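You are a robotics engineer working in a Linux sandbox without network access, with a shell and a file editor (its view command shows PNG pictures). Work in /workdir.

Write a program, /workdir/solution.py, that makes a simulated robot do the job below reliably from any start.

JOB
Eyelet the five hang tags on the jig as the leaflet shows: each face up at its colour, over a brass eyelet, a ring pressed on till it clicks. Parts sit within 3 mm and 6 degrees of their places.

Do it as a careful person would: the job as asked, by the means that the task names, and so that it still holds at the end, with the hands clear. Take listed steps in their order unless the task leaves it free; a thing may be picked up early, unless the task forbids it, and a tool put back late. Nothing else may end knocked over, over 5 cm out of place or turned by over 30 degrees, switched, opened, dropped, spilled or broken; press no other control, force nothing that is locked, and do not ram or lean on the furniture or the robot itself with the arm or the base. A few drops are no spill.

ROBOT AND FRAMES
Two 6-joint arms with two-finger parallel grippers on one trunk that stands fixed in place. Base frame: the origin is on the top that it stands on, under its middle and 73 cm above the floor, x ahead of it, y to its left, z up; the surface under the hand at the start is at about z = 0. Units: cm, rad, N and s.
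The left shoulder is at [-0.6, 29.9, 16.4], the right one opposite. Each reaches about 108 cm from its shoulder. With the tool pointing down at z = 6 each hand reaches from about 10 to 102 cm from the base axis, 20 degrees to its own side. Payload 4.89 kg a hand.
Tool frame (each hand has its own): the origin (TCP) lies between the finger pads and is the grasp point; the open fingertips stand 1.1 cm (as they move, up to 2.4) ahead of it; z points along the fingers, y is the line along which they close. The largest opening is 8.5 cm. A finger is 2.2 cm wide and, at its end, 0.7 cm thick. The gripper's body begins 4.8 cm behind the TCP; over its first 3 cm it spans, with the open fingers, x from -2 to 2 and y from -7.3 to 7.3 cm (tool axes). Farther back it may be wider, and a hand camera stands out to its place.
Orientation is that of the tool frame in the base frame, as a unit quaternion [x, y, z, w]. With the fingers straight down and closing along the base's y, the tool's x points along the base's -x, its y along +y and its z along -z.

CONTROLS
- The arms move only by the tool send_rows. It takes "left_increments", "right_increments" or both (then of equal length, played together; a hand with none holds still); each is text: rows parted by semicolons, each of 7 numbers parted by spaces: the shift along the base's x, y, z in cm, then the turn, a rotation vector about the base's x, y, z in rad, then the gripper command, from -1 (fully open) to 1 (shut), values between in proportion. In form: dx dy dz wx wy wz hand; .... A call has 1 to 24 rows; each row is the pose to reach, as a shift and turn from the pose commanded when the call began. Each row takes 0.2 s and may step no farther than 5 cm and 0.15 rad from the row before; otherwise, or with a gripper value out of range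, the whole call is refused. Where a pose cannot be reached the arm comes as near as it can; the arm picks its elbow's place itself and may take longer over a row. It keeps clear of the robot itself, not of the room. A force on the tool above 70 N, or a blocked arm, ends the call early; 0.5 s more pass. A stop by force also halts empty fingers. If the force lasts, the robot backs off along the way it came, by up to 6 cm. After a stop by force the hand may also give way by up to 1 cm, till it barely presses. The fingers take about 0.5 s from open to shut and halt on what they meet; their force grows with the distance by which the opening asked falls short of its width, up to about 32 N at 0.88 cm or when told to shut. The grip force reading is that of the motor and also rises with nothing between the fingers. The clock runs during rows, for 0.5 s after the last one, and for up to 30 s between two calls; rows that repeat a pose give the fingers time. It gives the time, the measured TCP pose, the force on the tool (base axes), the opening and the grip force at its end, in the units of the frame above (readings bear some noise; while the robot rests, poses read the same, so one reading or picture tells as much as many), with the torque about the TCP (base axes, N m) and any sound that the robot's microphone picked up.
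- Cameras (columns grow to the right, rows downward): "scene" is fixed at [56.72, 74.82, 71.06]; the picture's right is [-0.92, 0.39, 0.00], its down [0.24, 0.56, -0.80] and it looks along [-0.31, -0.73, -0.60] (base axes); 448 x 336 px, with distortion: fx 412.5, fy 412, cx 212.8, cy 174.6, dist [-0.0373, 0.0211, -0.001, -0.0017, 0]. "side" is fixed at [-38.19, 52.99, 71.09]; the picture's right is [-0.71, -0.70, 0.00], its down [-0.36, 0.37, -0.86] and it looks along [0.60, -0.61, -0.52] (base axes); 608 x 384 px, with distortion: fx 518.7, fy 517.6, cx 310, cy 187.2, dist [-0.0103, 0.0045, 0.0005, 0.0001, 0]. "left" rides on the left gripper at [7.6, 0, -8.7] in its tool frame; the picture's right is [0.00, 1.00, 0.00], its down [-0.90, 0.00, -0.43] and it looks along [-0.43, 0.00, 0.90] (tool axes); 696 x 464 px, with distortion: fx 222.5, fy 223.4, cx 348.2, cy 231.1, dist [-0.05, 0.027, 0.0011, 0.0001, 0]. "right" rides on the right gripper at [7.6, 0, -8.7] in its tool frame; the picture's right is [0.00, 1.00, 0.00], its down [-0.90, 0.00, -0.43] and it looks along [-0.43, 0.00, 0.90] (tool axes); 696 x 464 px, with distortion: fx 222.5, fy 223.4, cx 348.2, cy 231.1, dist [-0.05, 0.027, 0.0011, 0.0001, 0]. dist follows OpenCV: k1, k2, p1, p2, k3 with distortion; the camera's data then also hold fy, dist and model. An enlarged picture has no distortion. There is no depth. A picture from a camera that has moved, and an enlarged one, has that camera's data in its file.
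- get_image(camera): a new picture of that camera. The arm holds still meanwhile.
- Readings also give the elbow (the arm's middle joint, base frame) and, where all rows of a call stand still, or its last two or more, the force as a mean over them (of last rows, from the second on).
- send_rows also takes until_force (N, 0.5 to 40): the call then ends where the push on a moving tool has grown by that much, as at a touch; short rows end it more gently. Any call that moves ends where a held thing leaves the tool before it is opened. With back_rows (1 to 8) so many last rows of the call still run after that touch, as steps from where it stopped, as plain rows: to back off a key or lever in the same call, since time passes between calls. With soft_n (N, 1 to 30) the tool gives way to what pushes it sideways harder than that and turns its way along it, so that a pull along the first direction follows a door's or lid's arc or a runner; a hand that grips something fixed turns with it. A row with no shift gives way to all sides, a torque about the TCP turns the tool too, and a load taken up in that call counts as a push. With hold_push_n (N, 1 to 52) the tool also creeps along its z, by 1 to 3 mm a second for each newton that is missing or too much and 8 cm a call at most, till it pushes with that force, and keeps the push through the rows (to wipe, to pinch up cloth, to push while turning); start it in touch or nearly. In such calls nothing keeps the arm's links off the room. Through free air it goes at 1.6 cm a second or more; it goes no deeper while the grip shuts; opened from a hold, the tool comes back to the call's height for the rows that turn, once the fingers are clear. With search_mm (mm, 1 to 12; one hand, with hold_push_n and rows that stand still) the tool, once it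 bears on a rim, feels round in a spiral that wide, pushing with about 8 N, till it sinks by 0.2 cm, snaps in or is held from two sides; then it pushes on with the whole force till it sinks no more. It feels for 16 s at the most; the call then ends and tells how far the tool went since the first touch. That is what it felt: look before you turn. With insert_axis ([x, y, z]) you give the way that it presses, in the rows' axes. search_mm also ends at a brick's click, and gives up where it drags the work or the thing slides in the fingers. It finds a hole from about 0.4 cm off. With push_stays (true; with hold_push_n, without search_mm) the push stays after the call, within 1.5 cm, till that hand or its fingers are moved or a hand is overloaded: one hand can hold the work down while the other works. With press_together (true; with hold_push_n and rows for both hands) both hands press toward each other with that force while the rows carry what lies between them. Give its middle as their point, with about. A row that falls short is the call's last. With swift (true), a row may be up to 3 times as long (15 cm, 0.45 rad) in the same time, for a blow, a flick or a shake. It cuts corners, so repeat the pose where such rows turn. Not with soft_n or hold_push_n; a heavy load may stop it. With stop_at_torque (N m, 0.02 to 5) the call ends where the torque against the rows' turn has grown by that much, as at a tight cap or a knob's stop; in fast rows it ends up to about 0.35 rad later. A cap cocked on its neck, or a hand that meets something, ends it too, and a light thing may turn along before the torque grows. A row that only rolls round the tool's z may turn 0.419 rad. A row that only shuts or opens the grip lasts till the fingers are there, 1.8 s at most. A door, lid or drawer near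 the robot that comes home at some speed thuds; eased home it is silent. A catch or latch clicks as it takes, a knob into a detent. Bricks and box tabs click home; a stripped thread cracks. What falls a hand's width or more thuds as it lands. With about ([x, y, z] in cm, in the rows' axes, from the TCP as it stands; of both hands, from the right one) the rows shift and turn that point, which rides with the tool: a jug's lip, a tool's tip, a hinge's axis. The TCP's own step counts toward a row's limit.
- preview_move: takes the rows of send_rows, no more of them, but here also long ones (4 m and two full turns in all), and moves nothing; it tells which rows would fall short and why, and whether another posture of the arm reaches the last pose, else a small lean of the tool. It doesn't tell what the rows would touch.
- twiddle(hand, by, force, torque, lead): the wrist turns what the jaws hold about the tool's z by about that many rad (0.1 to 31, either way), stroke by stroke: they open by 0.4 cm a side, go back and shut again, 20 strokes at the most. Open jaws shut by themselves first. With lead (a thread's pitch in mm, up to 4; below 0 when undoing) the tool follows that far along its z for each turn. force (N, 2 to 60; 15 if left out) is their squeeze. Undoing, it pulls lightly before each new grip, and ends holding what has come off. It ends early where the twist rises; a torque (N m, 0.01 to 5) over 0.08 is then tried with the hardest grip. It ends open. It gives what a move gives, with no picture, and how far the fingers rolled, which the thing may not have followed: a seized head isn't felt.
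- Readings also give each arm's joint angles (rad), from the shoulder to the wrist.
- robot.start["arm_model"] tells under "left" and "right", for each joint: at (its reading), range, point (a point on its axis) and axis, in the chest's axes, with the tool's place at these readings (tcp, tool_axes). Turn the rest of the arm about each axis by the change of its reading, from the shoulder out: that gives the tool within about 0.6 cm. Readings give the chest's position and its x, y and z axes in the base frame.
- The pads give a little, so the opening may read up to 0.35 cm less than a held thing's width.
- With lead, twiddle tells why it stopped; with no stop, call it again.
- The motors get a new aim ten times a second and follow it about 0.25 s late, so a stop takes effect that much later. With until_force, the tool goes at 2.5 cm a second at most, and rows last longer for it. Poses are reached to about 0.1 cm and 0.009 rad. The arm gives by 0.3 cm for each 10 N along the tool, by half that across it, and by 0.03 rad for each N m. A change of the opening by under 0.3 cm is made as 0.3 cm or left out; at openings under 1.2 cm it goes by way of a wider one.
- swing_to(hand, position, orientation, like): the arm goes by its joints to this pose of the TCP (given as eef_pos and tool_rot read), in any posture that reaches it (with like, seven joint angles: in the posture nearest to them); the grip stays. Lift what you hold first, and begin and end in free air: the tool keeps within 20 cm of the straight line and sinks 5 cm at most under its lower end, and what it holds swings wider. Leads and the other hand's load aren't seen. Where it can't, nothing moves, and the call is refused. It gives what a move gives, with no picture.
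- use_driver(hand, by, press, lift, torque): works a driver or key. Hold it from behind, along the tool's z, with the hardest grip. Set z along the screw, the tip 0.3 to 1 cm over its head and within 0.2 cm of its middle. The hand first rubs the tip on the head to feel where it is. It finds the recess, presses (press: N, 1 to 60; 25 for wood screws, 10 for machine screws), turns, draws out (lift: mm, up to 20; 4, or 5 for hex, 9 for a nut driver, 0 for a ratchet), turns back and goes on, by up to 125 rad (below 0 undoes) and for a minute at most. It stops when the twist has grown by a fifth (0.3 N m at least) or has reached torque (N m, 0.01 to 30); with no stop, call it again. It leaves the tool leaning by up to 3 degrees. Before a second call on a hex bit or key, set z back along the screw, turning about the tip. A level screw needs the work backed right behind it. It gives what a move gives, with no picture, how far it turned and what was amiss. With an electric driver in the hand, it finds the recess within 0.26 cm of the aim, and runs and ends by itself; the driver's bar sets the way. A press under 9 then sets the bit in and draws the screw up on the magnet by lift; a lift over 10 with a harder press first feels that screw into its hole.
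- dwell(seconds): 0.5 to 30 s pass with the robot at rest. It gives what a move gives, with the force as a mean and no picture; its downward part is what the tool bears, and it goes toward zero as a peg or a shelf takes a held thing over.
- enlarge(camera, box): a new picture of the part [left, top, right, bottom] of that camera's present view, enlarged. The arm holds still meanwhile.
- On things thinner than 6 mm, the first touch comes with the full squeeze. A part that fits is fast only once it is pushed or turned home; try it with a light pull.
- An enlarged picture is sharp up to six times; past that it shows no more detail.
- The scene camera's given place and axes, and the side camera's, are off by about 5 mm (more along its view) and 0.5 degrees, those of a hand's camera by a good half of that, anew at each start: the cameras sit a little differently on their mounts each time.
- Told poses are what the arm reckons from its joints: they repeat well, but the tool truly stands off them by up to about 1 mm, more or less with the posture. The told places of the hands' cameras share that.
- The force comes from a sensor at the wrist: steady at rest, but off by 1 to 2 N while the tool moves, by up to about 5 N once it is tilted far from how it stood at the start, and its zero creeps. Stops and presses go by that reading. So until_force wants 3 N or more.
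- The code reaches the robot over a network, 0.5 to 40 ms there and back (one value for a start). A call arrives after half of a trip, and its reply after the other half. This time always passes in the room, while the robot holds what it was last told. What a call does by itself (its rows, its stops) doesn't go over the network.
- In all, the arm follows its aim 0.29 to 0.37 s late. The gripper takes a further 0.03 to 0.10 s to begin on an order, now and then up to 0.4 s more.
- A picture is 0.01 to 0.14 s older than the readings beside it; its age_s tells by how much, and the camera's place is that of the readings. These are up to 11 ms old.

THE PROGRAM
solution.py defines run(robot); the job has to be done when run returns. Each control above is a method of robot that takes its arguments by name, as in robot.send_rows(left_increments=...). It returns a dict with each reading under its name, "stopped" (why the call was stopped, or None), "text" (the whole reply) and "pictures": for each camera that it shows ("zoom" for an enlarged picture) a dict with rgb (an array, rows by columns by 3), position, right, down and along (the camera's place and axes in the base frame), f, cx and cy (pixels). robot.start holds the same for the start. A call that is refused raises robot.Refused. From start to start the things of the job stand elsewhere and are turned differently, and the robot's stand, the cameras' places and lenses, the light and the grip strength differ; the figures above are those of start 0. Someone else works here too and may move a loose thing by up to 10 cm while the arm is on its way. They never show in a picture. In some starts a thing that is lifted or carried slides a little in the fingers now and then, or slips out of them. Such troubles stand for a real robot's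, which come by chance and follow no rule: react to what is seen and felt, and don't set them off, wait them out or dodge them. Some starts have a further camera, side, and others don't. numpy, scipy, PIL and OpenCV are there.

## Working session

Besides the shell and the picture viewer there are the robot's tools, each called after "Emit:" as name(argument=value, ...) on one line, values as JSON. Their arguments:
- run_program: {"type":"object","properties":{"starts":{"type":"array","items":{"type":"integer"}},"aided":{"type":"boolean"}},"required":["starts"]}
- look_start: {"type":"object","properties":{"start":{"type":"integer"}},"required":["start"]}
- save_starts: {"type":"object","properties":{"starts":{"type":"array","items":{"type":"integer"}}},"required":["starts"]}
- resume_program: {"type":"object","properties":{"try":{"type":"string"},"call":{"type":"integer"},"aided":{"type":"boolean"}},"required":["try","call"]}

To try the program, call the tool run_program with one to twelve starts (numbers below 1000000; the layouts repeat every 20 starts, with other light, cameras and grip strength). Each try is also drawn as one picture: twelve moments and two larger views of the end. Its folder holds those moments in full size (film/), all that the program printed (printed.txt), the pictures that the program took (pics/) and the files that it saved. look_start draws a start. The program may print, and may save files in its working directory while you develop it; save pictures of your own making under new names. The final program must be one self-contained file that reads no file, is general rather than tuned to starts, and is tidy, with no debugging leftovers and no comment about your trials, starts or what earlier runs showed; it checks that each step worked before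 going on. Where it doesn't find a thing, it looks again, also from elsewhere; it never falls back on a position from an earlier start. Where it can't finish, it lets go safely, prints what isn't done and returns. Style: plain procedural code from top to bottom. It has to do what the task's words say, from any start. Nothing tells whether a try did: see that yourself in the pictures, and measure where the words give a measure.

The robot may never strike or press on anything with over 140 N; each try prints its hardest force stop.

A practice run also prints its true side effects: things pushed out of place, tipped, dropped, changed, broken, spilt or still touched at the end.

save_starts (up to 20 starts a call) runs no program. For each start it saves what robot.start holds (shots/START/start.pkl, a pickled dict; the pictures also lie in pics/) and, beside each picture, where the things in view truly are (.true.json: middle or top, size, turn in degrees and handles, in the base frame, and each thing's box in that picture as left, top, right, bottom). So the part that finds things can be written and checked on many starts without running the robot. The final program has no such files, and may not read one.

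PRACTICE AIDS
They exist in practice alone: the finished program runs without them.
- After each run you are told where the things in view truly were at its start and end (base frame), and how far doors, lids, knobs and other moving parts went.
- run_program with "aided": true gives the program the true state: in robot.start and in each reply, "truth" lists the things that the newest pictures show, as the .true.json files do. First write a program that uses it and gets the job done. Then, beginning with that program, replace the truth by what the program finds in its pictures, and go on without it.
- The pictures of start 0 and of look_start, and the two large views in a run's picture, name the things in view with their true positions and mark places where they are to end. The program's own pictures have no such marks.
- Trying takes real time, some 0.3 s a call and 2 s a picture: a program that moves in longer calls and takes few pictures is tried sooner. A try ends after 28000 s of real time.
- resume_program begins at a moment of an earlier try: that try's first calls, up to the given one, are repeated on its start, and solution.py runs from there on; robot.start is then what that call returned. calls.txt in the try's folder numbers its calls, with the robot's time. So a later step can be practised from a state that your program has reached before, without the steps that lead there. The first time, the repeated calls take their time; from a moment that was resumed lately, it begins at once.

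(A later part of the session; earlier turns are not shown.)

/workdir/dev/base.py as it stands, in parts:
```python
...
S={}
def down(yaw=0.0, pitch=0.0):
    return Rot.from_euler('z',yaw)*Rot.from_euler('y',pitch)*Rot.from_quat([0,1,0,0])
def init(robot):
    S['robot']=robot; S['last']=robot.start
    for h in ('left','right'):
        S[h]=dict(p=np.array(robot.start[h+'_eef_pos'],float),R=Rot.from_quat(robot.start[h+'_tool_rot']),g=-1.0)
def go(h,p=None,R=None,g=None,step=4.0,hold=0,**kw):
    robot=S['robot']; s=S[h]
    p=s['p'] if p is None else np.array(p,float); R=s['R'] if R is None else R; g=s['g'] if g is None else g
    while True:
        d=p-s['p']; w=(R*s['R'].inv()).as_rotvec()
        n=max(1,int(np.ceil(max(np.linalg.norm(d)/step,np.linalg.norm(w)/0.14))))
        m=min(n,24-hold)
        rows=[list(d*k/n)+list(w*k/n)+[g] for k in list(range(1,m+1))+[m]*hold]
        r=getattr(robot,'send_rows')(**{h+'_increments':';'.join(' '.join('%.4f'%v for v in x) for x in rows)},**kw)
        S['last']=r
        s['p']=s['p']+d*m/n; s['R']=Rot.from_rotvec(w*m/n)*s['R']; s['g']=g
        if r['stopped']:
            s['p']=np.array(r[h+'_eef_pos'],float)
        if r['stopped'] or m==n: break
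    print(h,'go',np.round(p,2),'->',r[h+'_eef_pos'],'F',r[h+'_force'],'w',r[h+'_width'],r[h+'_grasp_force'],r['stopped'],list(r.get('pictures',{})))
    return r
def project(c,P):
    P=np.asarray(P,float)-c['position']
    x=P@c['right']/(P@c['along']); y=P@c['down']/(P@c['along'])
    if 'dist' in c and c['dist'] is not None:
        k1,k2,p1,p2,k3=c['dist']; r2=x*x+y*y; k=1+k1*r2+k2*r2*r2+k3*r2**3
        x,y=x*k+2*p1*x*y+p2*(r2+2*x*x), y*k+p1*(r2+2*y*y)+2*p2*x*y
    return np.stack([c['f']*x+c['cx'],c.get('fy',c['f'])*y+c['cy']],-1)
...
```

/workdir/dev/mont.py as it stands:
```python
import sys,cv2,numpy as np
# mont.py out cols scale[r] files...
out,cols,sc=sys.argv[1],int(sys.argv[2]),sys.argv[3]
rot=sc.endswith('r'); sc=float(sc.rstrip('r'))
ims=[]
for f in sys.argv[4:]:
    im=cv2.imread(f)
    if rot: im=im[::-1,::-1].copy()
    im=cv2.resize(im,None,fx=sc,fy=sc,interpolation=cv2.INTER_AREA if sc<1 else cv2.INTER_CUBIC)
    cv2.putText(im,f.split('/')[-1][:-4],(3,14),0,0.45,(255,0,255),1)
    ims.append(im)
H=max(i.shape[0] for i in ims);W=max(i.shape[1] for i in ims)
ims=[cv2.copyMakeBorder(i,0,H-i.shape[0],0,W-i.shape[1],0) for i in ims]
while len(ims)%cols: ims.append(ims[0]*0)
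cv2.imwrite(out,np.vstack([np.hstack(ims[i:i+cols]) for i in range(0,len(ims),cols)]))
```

View /workdir/dev/m.png

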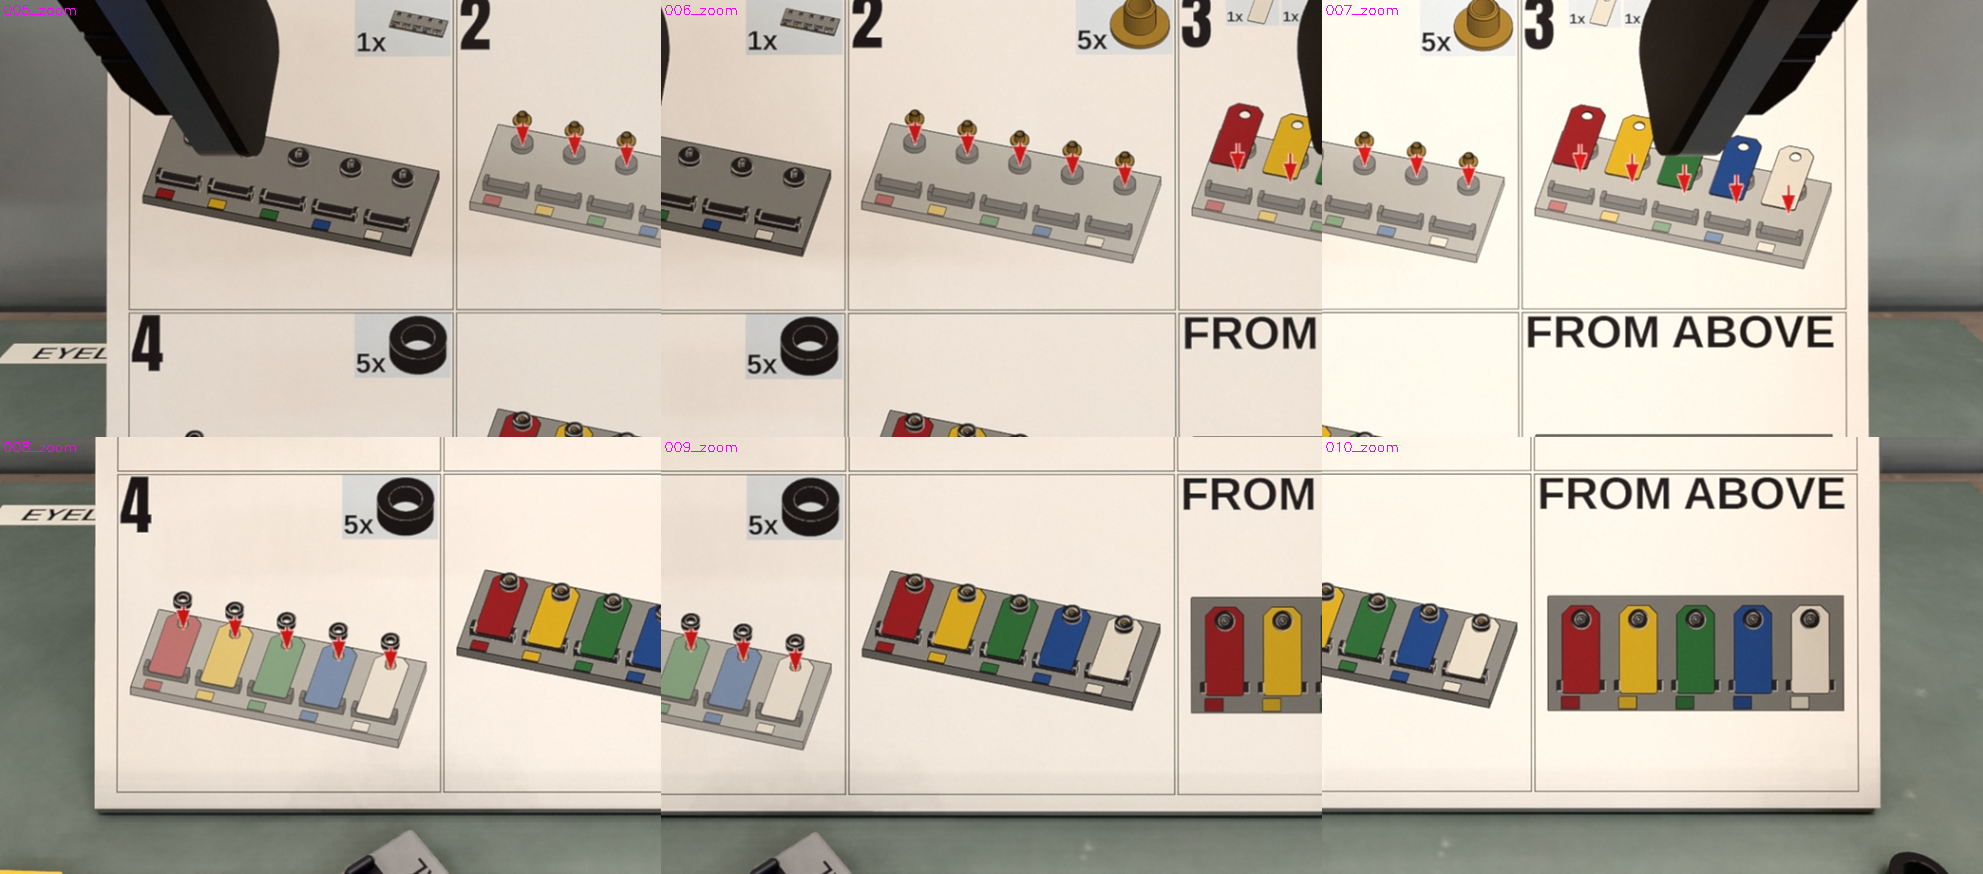

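View /workdir/dev/m2.png

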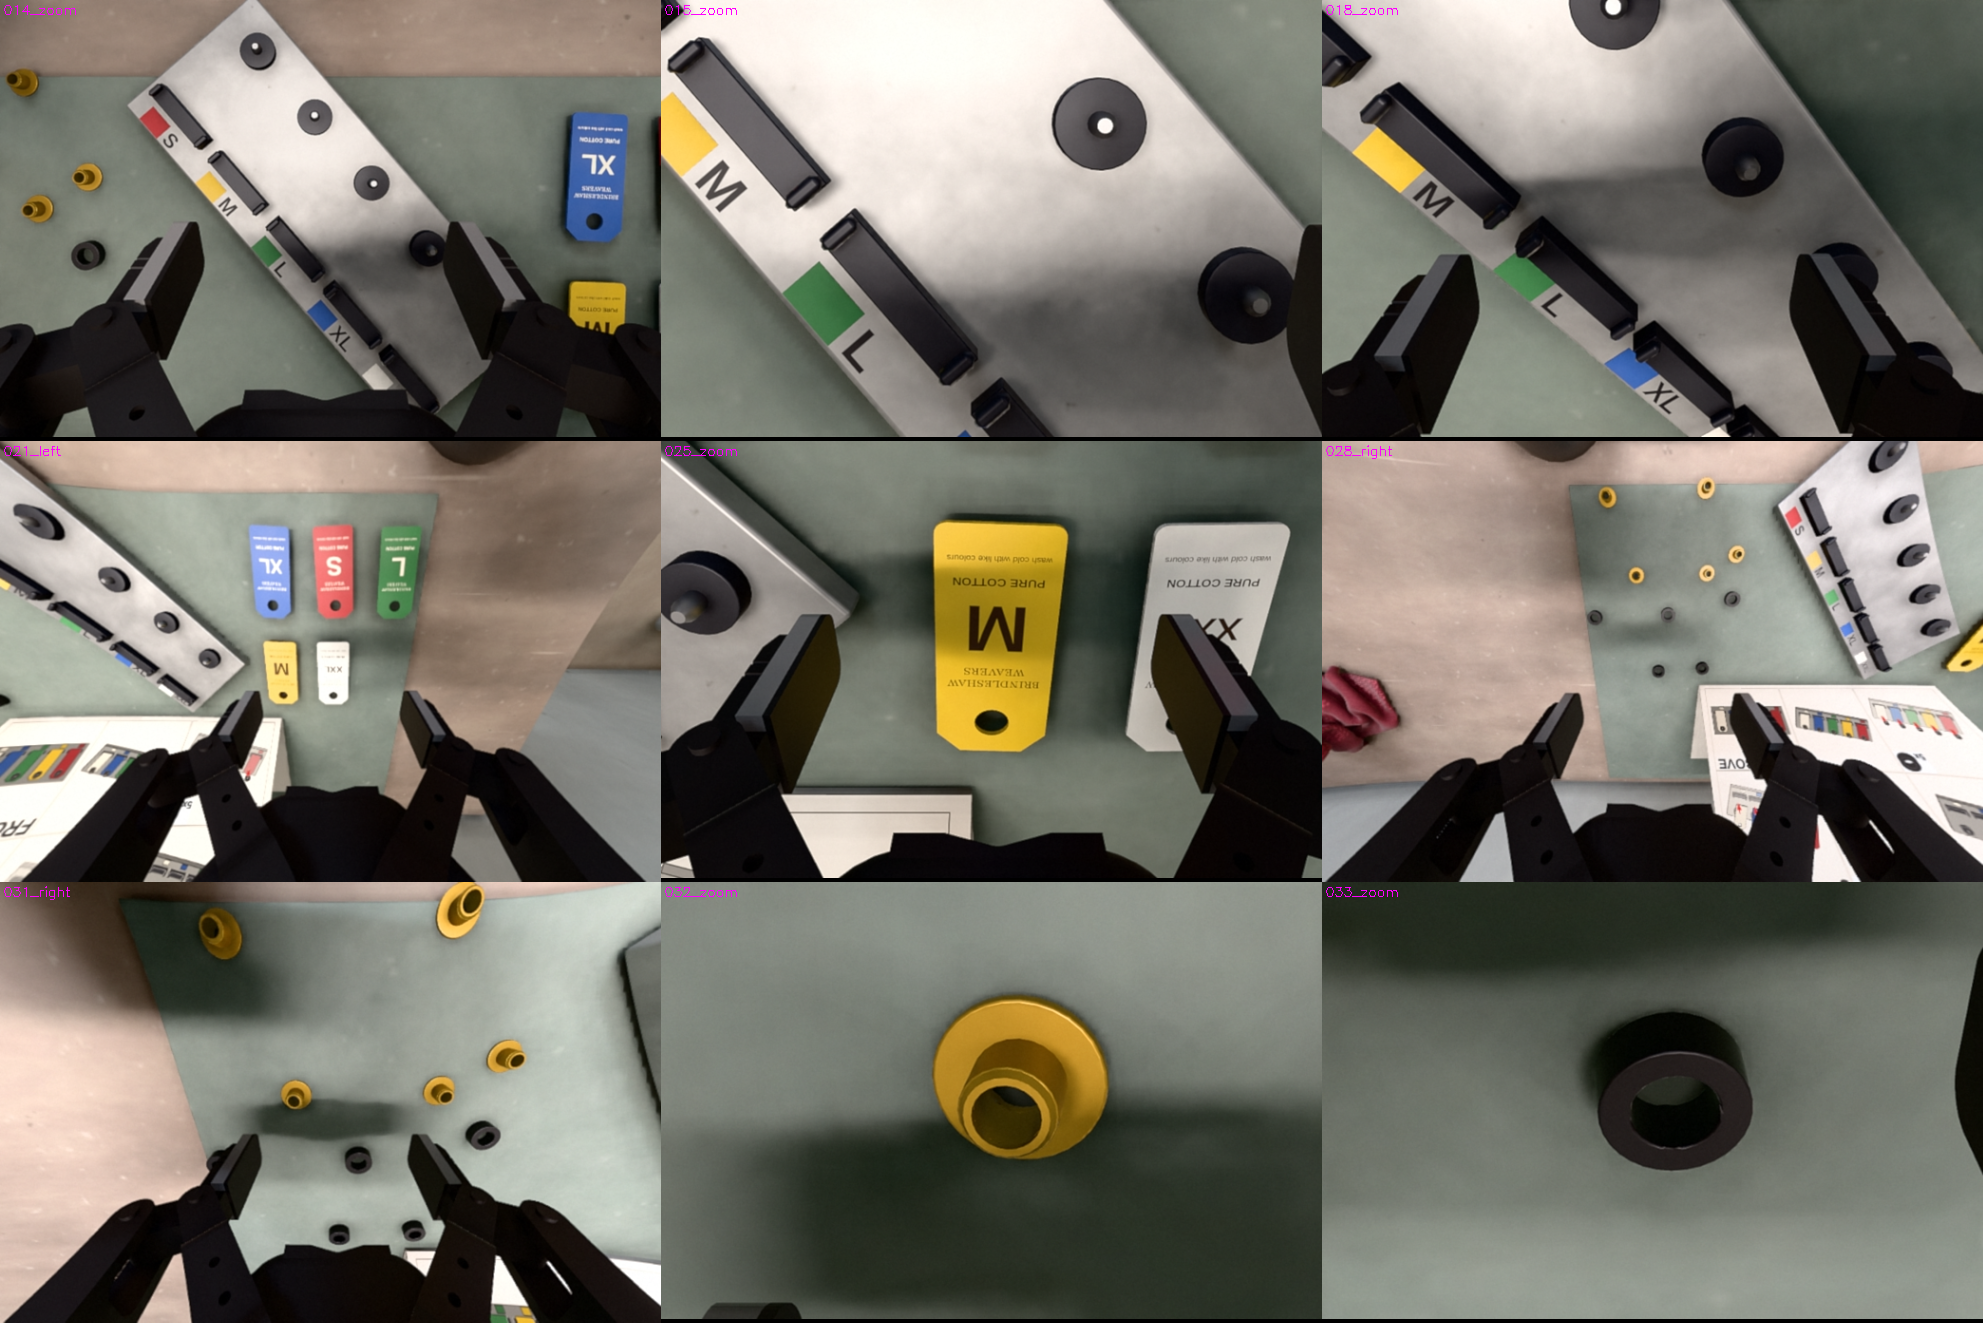

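```bash
cd /workdir; cat > dev/lay2.py <<'E'
import json,numpy as np
for s in range(20):
    T=json.load(open(f'shots/{s}/pics/000_scene.true.json'))['things']
    out=[]
    for t in T:
        if t['tilt'] or 'jig' in t['name'] or ('tag' not in t['name'] and abs(t['foot_top_z'][0]-0.6)>0.05):
            out.append(f"{t['name'][:9]} {t['centre']} y{t['yaw']} t{t['tilt']} {t['foot_top_z']} rb{np.hypot(t['centre'][0]-6,t['centre'][1]+42):.0f}")
    print(s,len(T),' | '.join(out))
    for t in T:
        for k in t:
            if k not in ('name','centre','size','yaw','tilt','foot_top_z','box'): print(k)
E
python3 dev/lay2.py
```

```text
0 16 eyelet ji [26.7, 0.7, 2.3] y41.0 t0 [0.6, 3.9] rb47
1 16 eyelet ji [24.5, 0.5, 2.1] y8.0 t1 [0.3, 3.9] rb46 | brass eye [10.1, -21.6, 0.6] y69.0 t0 [0.0, 1.2] rb21 | brass eye [0.1, -25.2, 0.6] y-137.0 t0 [0.0, 1.2] rb18
2 16 eyelet ji [28.9, 6.9, 2.2] y144.0 t1 [0.3, 4.0] rb54 | brass eye [15.9, -16.9, 0.6] y-100.0 t0 [0.0, 1.2] rb27
3 16 eyelet ji [27.2, 4.5, 2.1] y146.0 t1 [0.3, 4.0] rb51 | brass eye [15.0, -14.9, 0.6] y124.0 t0 [0.0, 1.2] rb29 | black sna [36.2, -36.9, 0.8] y119.0 t18 [-0.1, 1.7] rb31
4 16 eyelet ji [29.6, 9.0, 2.3] y-90.0 t0 [0.6, 3.9] rb56 | brass eye [12.9, -8.3, 0.6] y-155.0 t0 [0.0, 1.2] rb34 | brass eye [20.3, -21.2, 1.0] y144.0 t25 [-0.2, 2.2] rb25
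5 16 eyelet ji [28.8, 8.2, 2.1] y-179.0 t1 [0.3, 3.9] rb55
6 16 eyelet ji [24.6, -1.0, 2.3] y-90.0 t0 [0.6, 3.9] rb45 | brass eye [15.4, -22.5, 1.1] y86.0 t31 [0.0, 2.2] rb22 | brass eye [3.7, -22.2, 0.6] y167.0 t0 [0.0, 1.2] rb20
7 16 eyelet ji [24.3, -8.4, 2.1] y174.0 t1 [0.3, 3.9] rb38 | brass eye [10.4, -19.5, 0.6] y-89.0 t0 [0.0, 1.2] rb23 | brass eye [8.8, -29.5, 0.6] y117.0 t0 [0.0, 1.2] rb13 | brass eye [4.6, -29.6, 0.6] y92.0 t0 [0.0, 1.2] rb12
8 16 eyelet ji [24.6, -1.0, 2.3] y-90.0 t0 [0.6, 3.9] rb45 | brass eye [4.2, -20.6, 0.6] y-17.0 t0 [0.0, 1.2] rb21 | brass eye [14.8, -32.2, 0.9] y-86.0 t18 [0.0, 1.8] rb13
9 16 eyelet ji [27.3, -11.0, 2.1] y-26.0 t1 [0.3, 4.0] rb38 | brass eye [22.7, -56.8, 0.6] y-57.0 t0 [0.0, 1.2] rb22
10 16 eyelet ji [25.6, 10.2, 2.1] y5.0 t0 [0.3, 3.9] rb56 | brass eye [3.1, -13.1, 0.6] y-162.0 t0 [0.0, 1.2] rb29
11 16 eyelet ji [25.6, 2.1, 2.1] y2.0 t0 [0.3, 3.9] rb48 | brass eye [14.4, -22.0, 0.6] y-8.0 t0 [0.0, 1.2] rb22 | brass eye [15.4, -31.6, 1.1] y32.0 t30 [-0.2, 2.3] rb14
12 16 eyelet ji [26.9, 1.8, 2.1] y148.0 t1 [0.3, 4.0] rb49 | brass eye [14.0, -23.0, 0.6] y35.0 t0 [0.0, 1.2] rb21
13 16 eyelet ji [29.6, -1.0, 2.3] y-90.0 t0 [0.6, 3.9] rb47 | brass eye [20.0, -23.3, 1.0] y133.0 t21 [-0.2, 2.1] rb23 | brass eye [20.4, -34.0, 1.1] y59.0 t34 [-0.2, 2.4] rb16
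14 16 eyelet ji [24.6, -1.0, 2.3] y-90.0 t0 [0.6, 3.9] rb45 | brass eye [12.7, -24.1, 0.6] y160.0 t0 [0.0, 1.2] rb19 | brass eye [14.8, -34.5, 0.9] y166.0 t18 [-0.1, 1.9] rb12
15 16 eyelet ji [24.6, -6.0, 2.3] y-90.0 t0 [0.6, 3.9] rb41
16 16 eyelet ji [29.2, 2.1, 2.1] y-154.0 t1 [0.3, 4.0] rb50 | brass eye [14.3, -20.7, 0.6] y68.0 t0 [0.0, 1.2] rb23 | black sna [33.8, -38.0, 0.5] y-79.0 t0 [0.0, 0.9] rb28
17 16 eyelet ji [28.1, 8.2, 2.1] y-150.0 t1 [0.3, 4.0] rb55 | brass eye [12.8, -25.5, 0.6] y131.0 t0 [0.0, 1.2] rb18 | brass eye [17.3, -30.9, 0.6] y138.0 t0 [0.0, 1.2] rb16
18 16 eyelet ji [24.6, -1.0, 2.3] y-90.0 t0 [0.6, 3.9] rb45
19 16 eyelet ji [25.7, 1.5, 2.3] y-139.0 t0 [0.6, 3.9] rb48
```

Emit:
look_start(start=26)

```text
t: 0.0
left_eef_pos: [38.65, -4.12, 35.71]
left_tool_rot: [0.0, 1.0, 0.0, 0.0]
left_force: [0.0, 0.0, 0.0]
left_ft_torque: [0.0, 0.0, 0.0]
left_width: 8.53
left_grasp_force: 0.0
left_joint angles: [0.716, 0.134, 0.0, 1.401, 1.536, 1.571, 0.716]
left_elbow: [9.79, 37.71, 58.5]
right_eef_pos: [46.67, -41.15, 30.54]
right_tool_rot: [-0.001, 1.0, 0.0, -0.001]
right_force: [0.0, 0.0, 0.0]
right_ft_torque: [0.0, 0.0, 0.0]
right_width: 8.53
right_grasp_force: 0.0
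right_joint angles: [-0.314, -0.253, 0.0, 1.895, 1.641, 1.571, -0.316]
right_elbow: [-3.91, -38.0, 57.5]
chest position: [-0.01, -0.0, 16.4]
chest axes: [[1.0, 0.0, 0.0], [0.0, 1.0, 0.0], [0.0, 0.0, 1.0]]
pictures: runs/003_start26/pics/000_scene.png, runs/003_start26/pics/000_right.png, runs/003_start26/pics/000_left.png, runs/003_start26/pics/000_side.png
```

View /workdir/runs/003_start26/pics/000_scene.png

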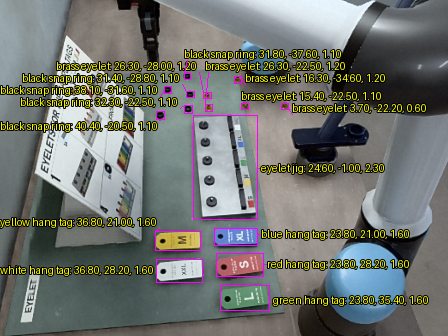

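```bash
cd /workdir; cat >> dev/base.py <<'E'
LOG=[]
def shot(h,P=None,half=39,name=''):
    robot=S['robot']
    if P is None:
        r=robot.get_image(camera=h); z=r['pictures'][h]
    else:
        p=np.array(S['last'][h+'_eef_pos']);R=S[h]['R'].as_matrix()
        c=dict(robot.start['pictures'][h]); c['position']=p+R@np.array([7.6,0,-8.7]); c['right']=R@[0,1,0]; c['down']=R@[-.9026,0,-.4305]; c['along']=R@[-.4305,0,.9026]
        u,v=project(c,P); u=np.clip(u,half*1.5,696-half*1.5); v=np.clip(v,half,464-half)
        r=robot.enlarge(camera=h,box=[int(u-half*1.5),int(v-half),int(u+half*1.5),int(v+half)]); z=r['pictures']['zoom']
    LOG.append(dict(name=name,hand=h,cam=z,read={k:v for k,v in S['last'].items() if k not in('pictures','text')},keys=list(r.keys())))
    cv2.imwrite('s%02d_%s.png'%(len(LOG)-1,name),z['rgb'][:,:,::-1])
    return z
def save():
    pickle.dump(LOG,open('log.pkl','wb'))
E
cat dev/base.py > solution.py; cat >> solution.py <<'E'
def run(robot):
    init(robot)
    a=np.radians(41); ex=np.array([np.cos(a),np.sin(a),0]); ey=np.array([-np.sin(a),np.cos(a),0]); ez=np.array([0,0,1.])
    J=np.array([26.7,0.7,0]); A=J+4.1*ey+2.6*ez
    go('left',[50,0,36])
    go('left',[30,0,30])
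    for yaw in (0,1.5,-1.5,-3.0):
        go('left',J+ez*16,down(yaw),hold=1); shot('left',name='ov')
        go('left',A+ez*5,down(yaw),hold=1); shot('left',name='near'); shot('left',A,name='anvil')
    go('left',J+ez*16,down(0))
    # low views of the jig
    go('left',J+ey*10+ez*16,down(a-np.pi/2,0))
    go('left',J+ey*8+ez*7.5,down(a-np.pi/2,-0.7),hold=1); shot('left',name='low'); shot('left',A,name='lowanvil'); shot('left',J-4*ey+2.6*ez,name='lowrest')
    go('left',J+ez*20,down(0))
    go('left',[30,34,16],down(-np.pi/2,0))
    go('left',[30,30,5],down(-np.pi/2,-0.8),hold=1); shot('left',name='low'); shot('left',[23.8,28.2,1.5],60,name='lowtag');shot('left',[23.8,21,1.5],50,name='lowtag'); shot('left',J-12.8*ex+4*ey+2.6*ez,name='far')
    go('left',[30,34,16],down(-np.pi/2,0))
    go('left',[23.8,28.2,16],down(0,0))
    go('left',[26.8,28.2,7],down(0,0),hold=1); shot('left',name='tag'); shot('left',[23.8,28.2,1.7],110,name='tag'); shot('left',[27.2,28.2,1.7],name='hole')
    go('left',[30,28.2,25],down(0,0))
    go('right',[32,-30,25])
    go('right',[30,-30,15],down(np.pi/2))
    go('right',[26.6,-31,5],down(np.pi/2,-0.8),hold=1); shot('right',name='low'); shot('right',[26.6,-32.7,1.2],name='eye'); shot('right',[26.3,-22.5,1.2],name='eye'); shot('right',[32.3,-28,1.2],name='ring');shot('right',J-12.8*ex+4*ey+2.6*ez,name='far')
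    go('right',[30,-30,15],down(np.pi/2))
    go('right',[30,-30,15],down(0))
    go('right',[34,-32.7,5],down(0),hold=1); shot('right',[26.6,-32.7,1.2],name='eyetop')
    go('right',[39.9,-28,5],down(0),hold=1); shot('right',[32.3,-28,1.2],name='ringtop')
    go('right',[30,-30,15],down(0))
    for g in (1,0.75,0.5,0,-1):
        go('right',g=g,hold=5); shot('right',name='grip')
    for cam in ('scene','side'):
        robot.enlarge(camera=cam,box=[0,0,448,336])
    save()
E
```

```text
(no output)
```

Emit:
run_program(starts=[0])

```text
start 0: the program ran to its end; ended at 72 s after 69 calls; force stops 0; side effects: none; picture: runs/004_start0/film.png
truly, at the start (base frame, cm): eyelet jig middle [26.7, 0.7, 2.3], turned 41.0 degrees; brass eyelet middle [23.8, -18.6, 1.2], turned 43.0 degrees; red hang tag middle [23.8, 28.2, 1.6], turned -87.0 degrees; brass eyelet middle [16.3, -23.6, 1.2], turned 29.0 degrees; yellow hang tag middle [36.8, 21.0, 1.6], turned -92.0 degrees; brass eyelet middle [17.2, -36.1, 1.2], turned 40.0 degrees; green hang tag middle [23.8, 35.4, 1.6], turned -88.0 degrees; brass eyelet middle [26.3, -22.5, 1.2], turned -90.0 degrees; blue hang tag middle [23.8, 21.0, 1.6], turned -93.0 degrees; brass eyelet middle [26.6, -32.7, 1.2], turned -49.0 degrees; white hang tag middle [36.8, 28.2, 1.6], turned -89.0 degrees; black snap ring middle [29.9, -18.4, 1.1], turned 82.0 degrees; black snap ring middle [32.3, -28.0, 1.1], turned -90.0 degrees; black snap ring middle [32.7, -39.4, 1.1], turned -7.0 degrees; black snap ring middle [41.6, -21.8, 1.1], turned -16.0 degrees; black snap ring middle [42.2, -29.4, 1.1], turned -73.0 degrees
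truly, at the end (base frame, cm): eyelet jig middle [26.7, 0.7, 2.3], turned 41.0 degrees; brass eyelet middle [23.8, -18.6, 1.2], turned 43.0 degrees; red hang tag middle [23.8, 28.2, 1.6], turned -87.0 degrees; brass eyelet middle [16.3, -23.6, 1.2], turned 29.0 degrees; yellow hang tag middle [36.8, 21.0, 1.6], turned -92.0 degrees; brass eyelet middle [17.2, -36.1, 1.2], turned 40.0 degrees; green hang tag middle [23.8, 35.4, 1.6], turned -88.0 degrees; brass eyelet middle [26.3, -22.5, 1.2], turned -90.0 degrees; blue hang tag middle [23.8, 21.0, 1.6], turned -93.0 degrees; brass eyelet middle [26.6, -32.7, 1.2], turned -49.0 degrees; white hang tag middle [36.8, 28.2, 1.6], turned -89.0 degrees; black snap ring middle [29.9, -18.4, 1.1], turned 82.0 degrees; black snap ring middle [32.3, -28.0, 1.1], turned -90.0 degrees; black snap ring middle [32.7, -39.4, 1.1], turned -7.0 degrees; black snap ring middle [41.6, -21.8, 1.1], turned -16.0 degrees; black snap ring middle [42.2, -29.4, 1.1], turned -73.0 degrees
 0.2 None []
left go [24.01  3.79  7.6 ] -> [24.01, 3.79, 7.61] F [-0.6, 0.1, 0.2] w 8.51 0.1 None []
left go [26.7  0.7 16. ] -> [26.71, 0.69, 16.03] F [-0.2, -0.2, -0.1] w 8.51 0.1 None []
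left go [24.01  3.79  7.6 ] -> [24.03, 3.83, 7.57] F [-0.3, -0.2, 0.5] w 8.51 0.0 None []
left go [26.7  0.7 16. ] -> [26.74, 0.75, 16.03] F [-0.1, -0.2, -0.2] w 8.51 0.0 None []
left go [24.01  3.79  7.6 ] -> [24.01, 3.79, 7.61] F [0.3, -0.5, 0.1] w 8.51 0.1 None []
left go [26.7  0.7 16. ] -> [26.69, 0.71, 16.01] F [-0.2, 0.0, -0.3] w 8.51 0.1 None []
left go [20.14  8.25 16.  ] -> [20.19, 8.25, 15.99] F [0.2, -0.3, -0.6] w 8.51 0.0 None []
left go [21.45  6.74  7.5 ] -> [21.25, 6.93, 8.86] F [-0.1, -2.5, -0.4] w 8.51 0.2 None []
left go [26.7  0.7 20. ] -> [26.51, 0.96, 21.39] F [-0.3, 0.7, -0.3] w 8.51 0.0 None []
left go [30. 34. 16.] -> [29.76, 34.25, 17.32] F [-0.4, 0.1, 0.0] w 8.51 0.0 None []
left go [30. 30.  5.] -> [29.79, 31.21, 9.0] F [-0.3, -1.4, 0.1] w 8.51 0.0 None []
left go [30. 34. 16.] -> [29.79, 35.2, 20.04] F [-0.4, 0.2, -0.3] w 8.51 0.1 None []
left go [23.8 28.2 16. ] -> [23.59, 29.4, 19.99] F [0.4, 1.0, 0.2] w 8.51 0.0 None []
left go [26.8 28.2  7. ] -> [26.51, 29.4, 10.97] F [0.4, 0.8, -0.2] w 8.51 0.0 None []
left go [30.  28.2 25. ] -> [29.79, 29.41, 28.98] F [0.4, 0.4, -0.7] w 8.51 0.2 None []
right go [ 32. -30.  25.] -> [31.96, -30.03, 24.96] F [0.2, 0.4, 0.7] w 8.51 0.1 None []
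right go [ 30. -30.  15.] -> [30.0, -29.99, 14.96] F [0.2, 0.3, 1.3] w 8.51 0.1 None []
right go [ 26.6 -31.    5. ] -> [28.59, -30.4, 10.72] F [0.6, -0.6, 1.8] w 8.51 0.1 None []
right go [ 30. -30.  15.] -> [31.97, -29.45, 20.73] F [-0.3, 1.3, -0.9] w 8.51 0.1 None []
right go [ 30. -30.  15.] -> [31.98, -29.41, 20.72] F [0.6, 0.3, 1.7] w 8.51 0.0 None []
right go [ 34.  -32.7   5. ] -> [35.94, -32.07, 10.69] F [0.3, 0.1, 2.0] w 8.51 0.1 None []
right go [ 39.9 -28.    5. ] -> [41.88, -27.35, 10.72] F [0.1, -0.2, 1.5] w 8.51 0.1 None []
right go [ 30. -30.  15.] -> [31.98, -29.48, 20.71] F [0.8, 0.2, 1.0] w 8.51 0.0 None []
right go [ 30. -30.  15.] -> [31.96, -29.45, 20.69] F [0.6, 0.4, 1.2] w 0.0 23.2 None []
right go [ 30. -30.  15.] -> [31.96, -29.45, 20.69] F [0.6, 0.3, 1.0] w 1.09 0.0 None []
right go [ 30. -30.  15.] -> [31.96, -29.45, 20.69] F [0.7, 0.3, 1.0] w 2.08 0.0 None []
right go [ 30. -30.  15.] -> [31.96, -29.46, 20.68] F [0.7, 0.4, 1.1] w 4.29 0.1 None []
right go [ 30. -30.  15.] -> [31.96, -29.46, 20.68] F [0.7, 0.5, 1.0] w 8.48 0.1 None []
```

```bash
cd /workdir; R=runs/004_start0; ls $R; python3 - <<'E'
import pickle
L=pickle.load(open('/workdir/runs/004_start0/log.pkl','rb'))
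for i in (0,12,15,22): print(L[i]['name'],L[i]['keys'],{k:v for k,v in L[i]['read'].items()}, '\n')
E
python3 dev/mont.py dev/m.png 3 0.9r $R/s13* $R/s14* $R/s16* $R/s18* $R/s20* $R/s21* $R/s23* $R/s24* $R/s25*
```

```text
calls.txt
film
film.png
log.pkl
pics
printed.txt
s00_ov.png
s01_near.png
s02_anvil.png
s03_ov.png
s04_near.png
s05_anvil.png
s06_ov.png
s07_near.png
s08_anvil.png
s09_ov.png
s10_near.png
s11_anvil.png
s12_low.png
s13_lowanvil.png
s14_lowrest.png
s15_low.png
s16_lowtag.png
s17_lowtag.png
s18_far.png
s19_tag.png
s20_tag.png
s21_hole.png
s22_low.png
s23_eye.png
s24_eye.png
s25_ring.png
s26_far.png
s27_eyetop.png
s28_ringtop.png
s29_grip.png
s30_grip.png
s31_grip.png
s32_grip.png
s33_grip.png
solution.py
ov ['stopped', 'text', 'taken', 'pictures'] {'stopped': None, 't': 4.5, 'left_eef_pos': [26.67, 0.75, 16.0], 'left_tool_rot': [0.001, 1.0, 0.0, 0.001], 'left_force': [-0.1, -0.6, -0.1], 'left_ft_torque': [0.08, -0.01, -0.01], 'left_width': 8.51, 'left_grasp_force': 0.0, 'left_joint angles': [0.812, -0.007, 0.0, 2.075, 2.07, 1.571, 0.812], 'left_elbow': [5.31, 41.72, 58.89], 'right_eef_pos': [59.83, -51.95, 29.3], 'right_tool_rot': [0.0, 1.0, 0.0, 0.0], 'right_force': [-0.1, 0.1, 0.3], 'right_ft_torque': [-0.02, -0.01, -0.01], 'right_width': 8.51, 'right_grasp_force': 0.0, 'right_joint angles': [-0.429, 0.099, 0.0, 1.604, 1.703, 1.571, -0.429], 'right_elbow': [10.08, -43.09, 58.69], "left joints allow a turn about the tool's z of": [3.84, -2.094], 'chest position': [0.0, -0.01, 16.4], 'chest axes': [[1.0, 0.0, 0.0], [0.0, 1.0, 0.0], [0.0, 0.0, 1.0]]} 

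low ['stopped', 'text', 'taken', 'pictures'] {'stopped': None, 't': 30.4, 'left_eef_pos': [21.25, 6.93, 8.86], 'left_tool_rot': [0.398, 0.871, -0.12, 0.263], 'left_force': [-0.1, -2.5, -0.4], 'left_ft_torque': [0.29, 0.0, 0.19], 'left_width': 8.51, 'left_grasp_force': 0.2, 'left_joint angles': [0.771, -0.08, 0.0, 2.77, 3.274, 1.524, -0.073], 'left_elbow': [3.11, 43.89, 58.8], 'left hand out of reach, approached as far as the arm can': "row 5 (row 5: the arm would meet the robot's body; short by 1.4 cm and 0.105 rad)", 'right_eef_pos': [59.83, -51.93, 29.3], 'right_tool_rot': [0.0, 1.0, 0.0, 0.0], 'right_force': [0.0, 0.0, 0.3], 'right_ft_torque': [-0.01, -0.01, 0.0], 'right_width': 8.51, 'right_grasp_force': 0.0, 'right_joint angles': [-0.429, 0.099, 0.0, 1.604, 1.703, 1.571, -0.429], 'right_elbow': [10.08, -43.09, 58.69], "left joints allow a turn about the tool's z of": [2.967, -3.142], 'chest position': [0.0, -0.01, 16.4], 'chest axes': [[1.0, 0.0, 0.0], [0.0, 1.0, 0.0], [0.0, 0.0, 1.0]]} 

low ['stopped', 'text', 'taken', 'pictures'] {'stopped': None, 't': 37.4, 'left_eef_pos': [29.79, 31.21, 9.0], 'left_tool_rot': [0.684, 0.686, -0.173, 0.175], 'left_force': [-0.3, -1.4, 0.1], 'left_ft_torque': [0.19, -0.01, 0.04], 'left_width': 8.51, 'left_grasp_force': 0.0, 'left_joint angles': [-0.63, -0.63, 0.0, 2.662, 1.724, 1.175, -2.262], 'left_elbow': [-13.79, 26.71, 50.8], 'left hand out of reach, approached as far as the arm can': "row 5 (row 5: the arm would meet the robot's body; short by 0.9 cm and 0.052 rad)", 'right_eef_pos': [59.84, -51.93, 29.3], 'right_tool_rot': [0.0, 1.0, 0.0, 0.0], 'right_force': [0.1, 0.1, 0.2], 'right_ft_torque': [-0.03, 0.01, 0.01], 'right_width': 8.51, 'right_grasp_force': 0.0, 'right_joint angles': [-0.429, 0.099, 0.0, 1.604, 1.703, 1.571,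 -0.429], 'right_elbow': [10.08, -43.09, 58.69], "left joints allow a turn about the tool's z of": [0.698, -0.175], 'chest position': [0.0, -0.01, 16.4], 'chest axes': [[1.0, 0.0, 0.0], [0.0, 1.0, 0.0], [0.0, 0.0, 1.0]]} 

low ['stopped', 'text', 'taken', 'pictures'] {'stopped': None, 't': 52.3, 'left_eef_pos': [29.82, 29.4, 28.98], 'left_tool_rot': [0.0, 0.989, 0.002, -0.15], 'left_force': [0.3, 0.5, -0.5], 'left_ft_torque': [-0.09, 0.05, -0.01], 'left_width': 8.51, 'left_grasp_force': 0.1, 'left_joint angles': [-0.024, -0.438, 0.0, 2.004, 1.264, 1.581, -0.023], 'left_elbow': [-12.01, 40.88, 54.92], 'right_eef_pos': [28.59, -30.4, 10.72], 'right_tool_rot': [-0.696, 0.697, 0.12, 0.122], 'right_force': [0.6, -0.6, 1.8], 'right_ft_torque': [0.0, 0.08, 0.07], 'right_width': 8.51, 'right_grasp_force': 0.1, 'right_joint angles': [-0.478, -0.735, 0.0, 2.639, 1.744, 1.265, -2.073], 'right_elbow': [-19.0, -28.29, 47.9], 'right hand out of reach, approached as far as the arm can': "row 3 (row 3: the arm would meet the robot's body; short by 0.8 cm and 0.052 rad)", "right joints allow a turn about the tool's z of": [1.222, -0.873], 'chest position': [0.0, -0.01, 16.4], 'chest axes': [[1.0, 0.0, 0.0], [0.0, 1.0, 0.0], [0.0, 0.0, 1.0]]} 
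```

View /workdir/dev/m.png

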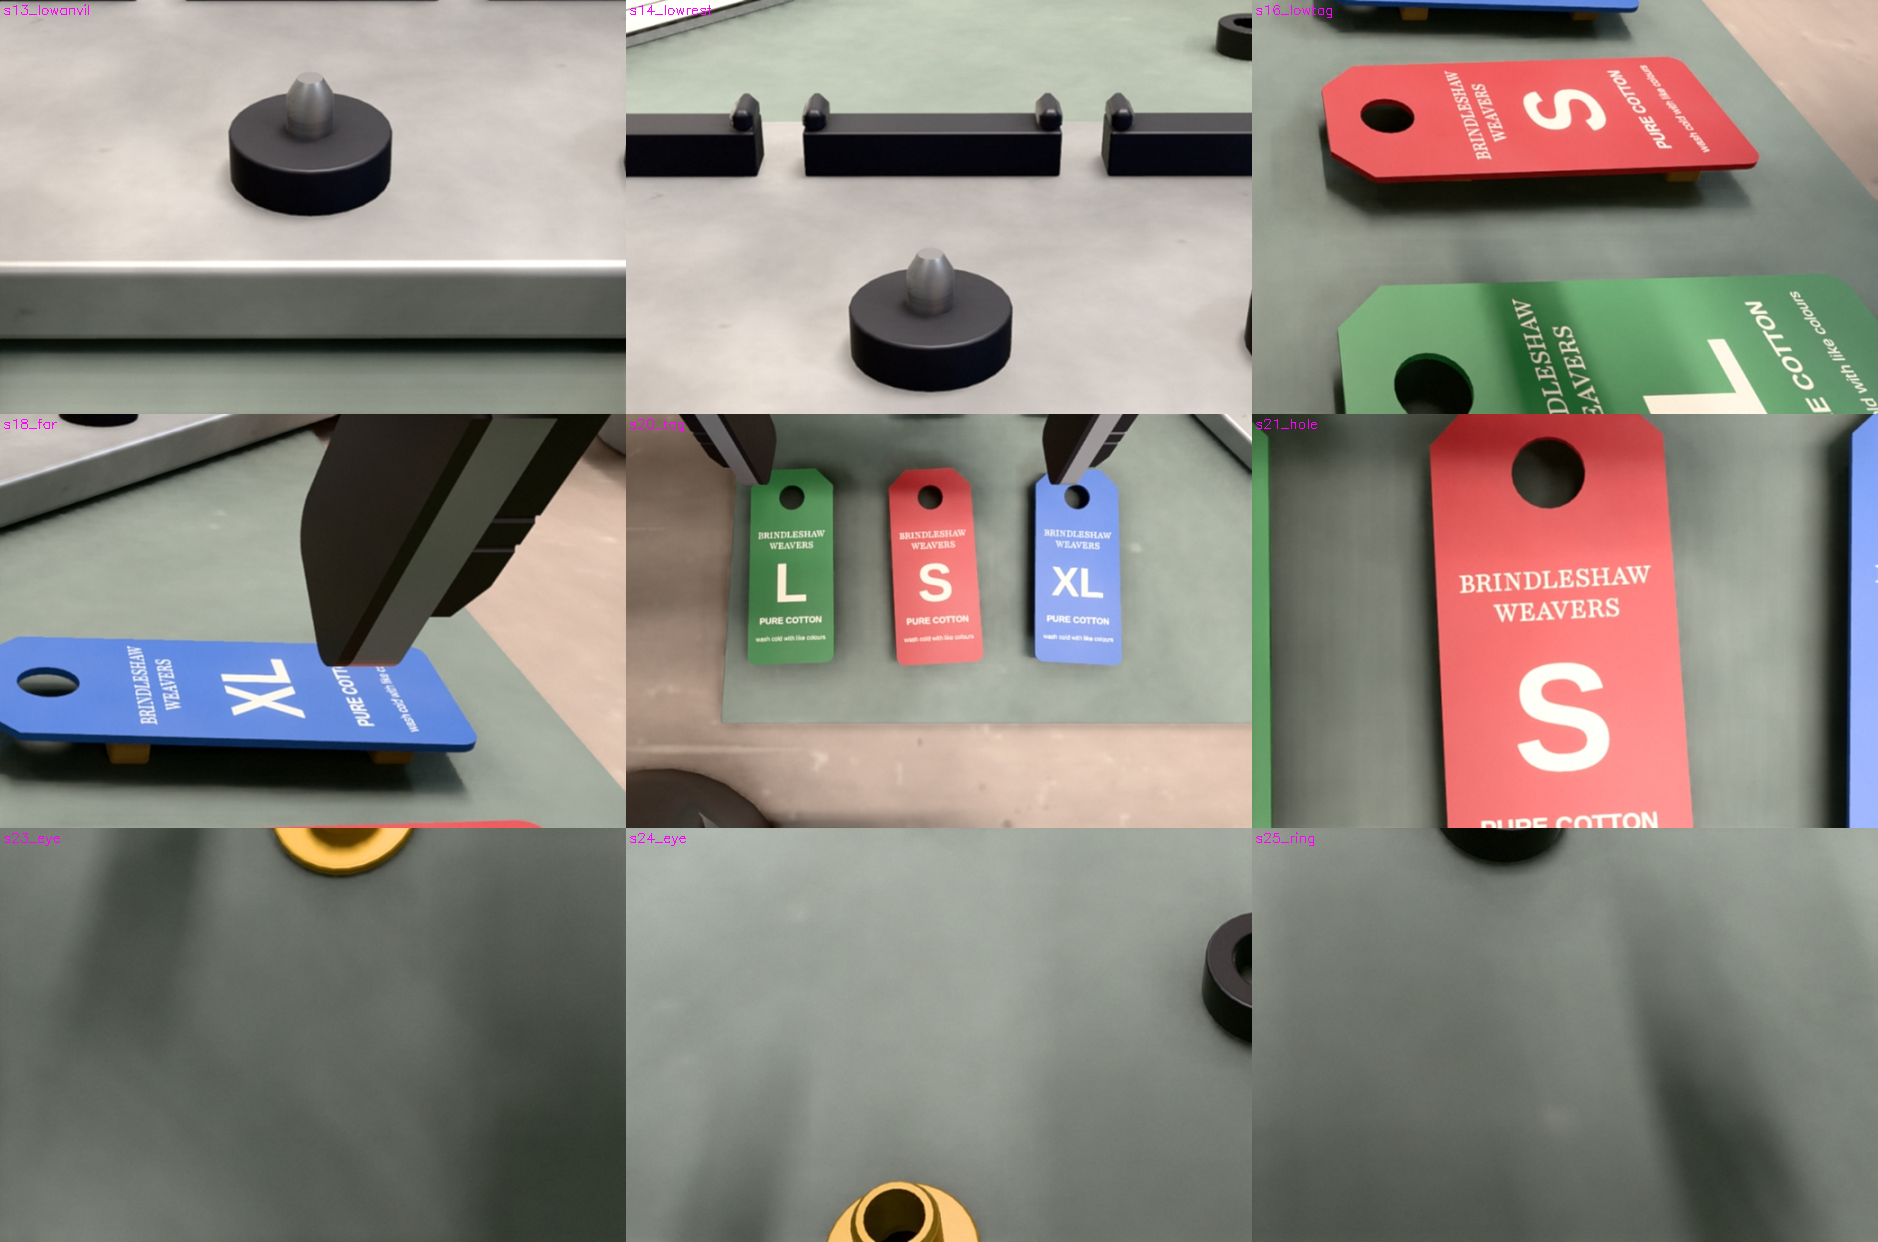

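```bash
cd /workdir; python3 - <<'E'
s=open('dev/base.py').read()
s=s.replace("""        if r['stopped']:
            s['p']=np.array(r[h+'_eef_pos'],float)
        if r['stopped'] or m==n: break""","""        short=[v for k,v in r.items() if 'out of reach' in k]
        if r['stopped'] or short:
            s['p']=np.array(r[h+'_eef_pos'],float); s['R']=Rot.from_quat(r[h+'_tool_rot']); print('SHORT',short)
        if r['stopped'] or short or m==n: break""")
s+='''
def prev(h,poses):
    s=S[h]
    rows=[list(np.array(p,float)-s['p'])+list((R*s['R'].inv()).as_rotvec())+[s['g']] for p,R in poses]
    r=S['robot'].preview_move(**{h+'_increments':';'.join(' '.join('%.4f'%v for v in x) for x in rows)})
    return r
'''
open('dev/base.py','w').write(s)
E
cat dev/base.py > solution.py; cat >> solution.py <<'E'
def run(robot):
    init(robot)
    go('left',[50,0,36]); go('left',[35,35,30])
    go('right',[45,-35,30]); go('right',[35,-25,20])
    B=np.array([6,-42,0.])
    r=prev('right',[([35,-25,3],down(0))]); print(r)
    for ang in (-45,0,30,60,90,110):
        for yaw in (-90,0,90,180):
            u=np.array([np.cos(np.radians(ang)),np.sin(np.radians(ang)),0])
            Y=np.radians(yaw*0.99+ang)
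            poses=[(B+u*34+[0,0,20],down(np.radians(ang))),(B+u*34+[0,0,20],down(Y))]+[(B+u*rr+[0,0,2.5],down(Y)) for rr in range(34,12,-1)]
            try: r=prev('right',poses); print(ang,yaw,r['text'][:420])
            except robot.Refused as e: print(ang,yaw,'refused',e)
    r=robot.send_rows(right_increments='0 0 0 0 0 0 -1'); 
    for cam in ('scene','side'): robot.get_image(camera=cam)
E
```

```text
(no output)
```

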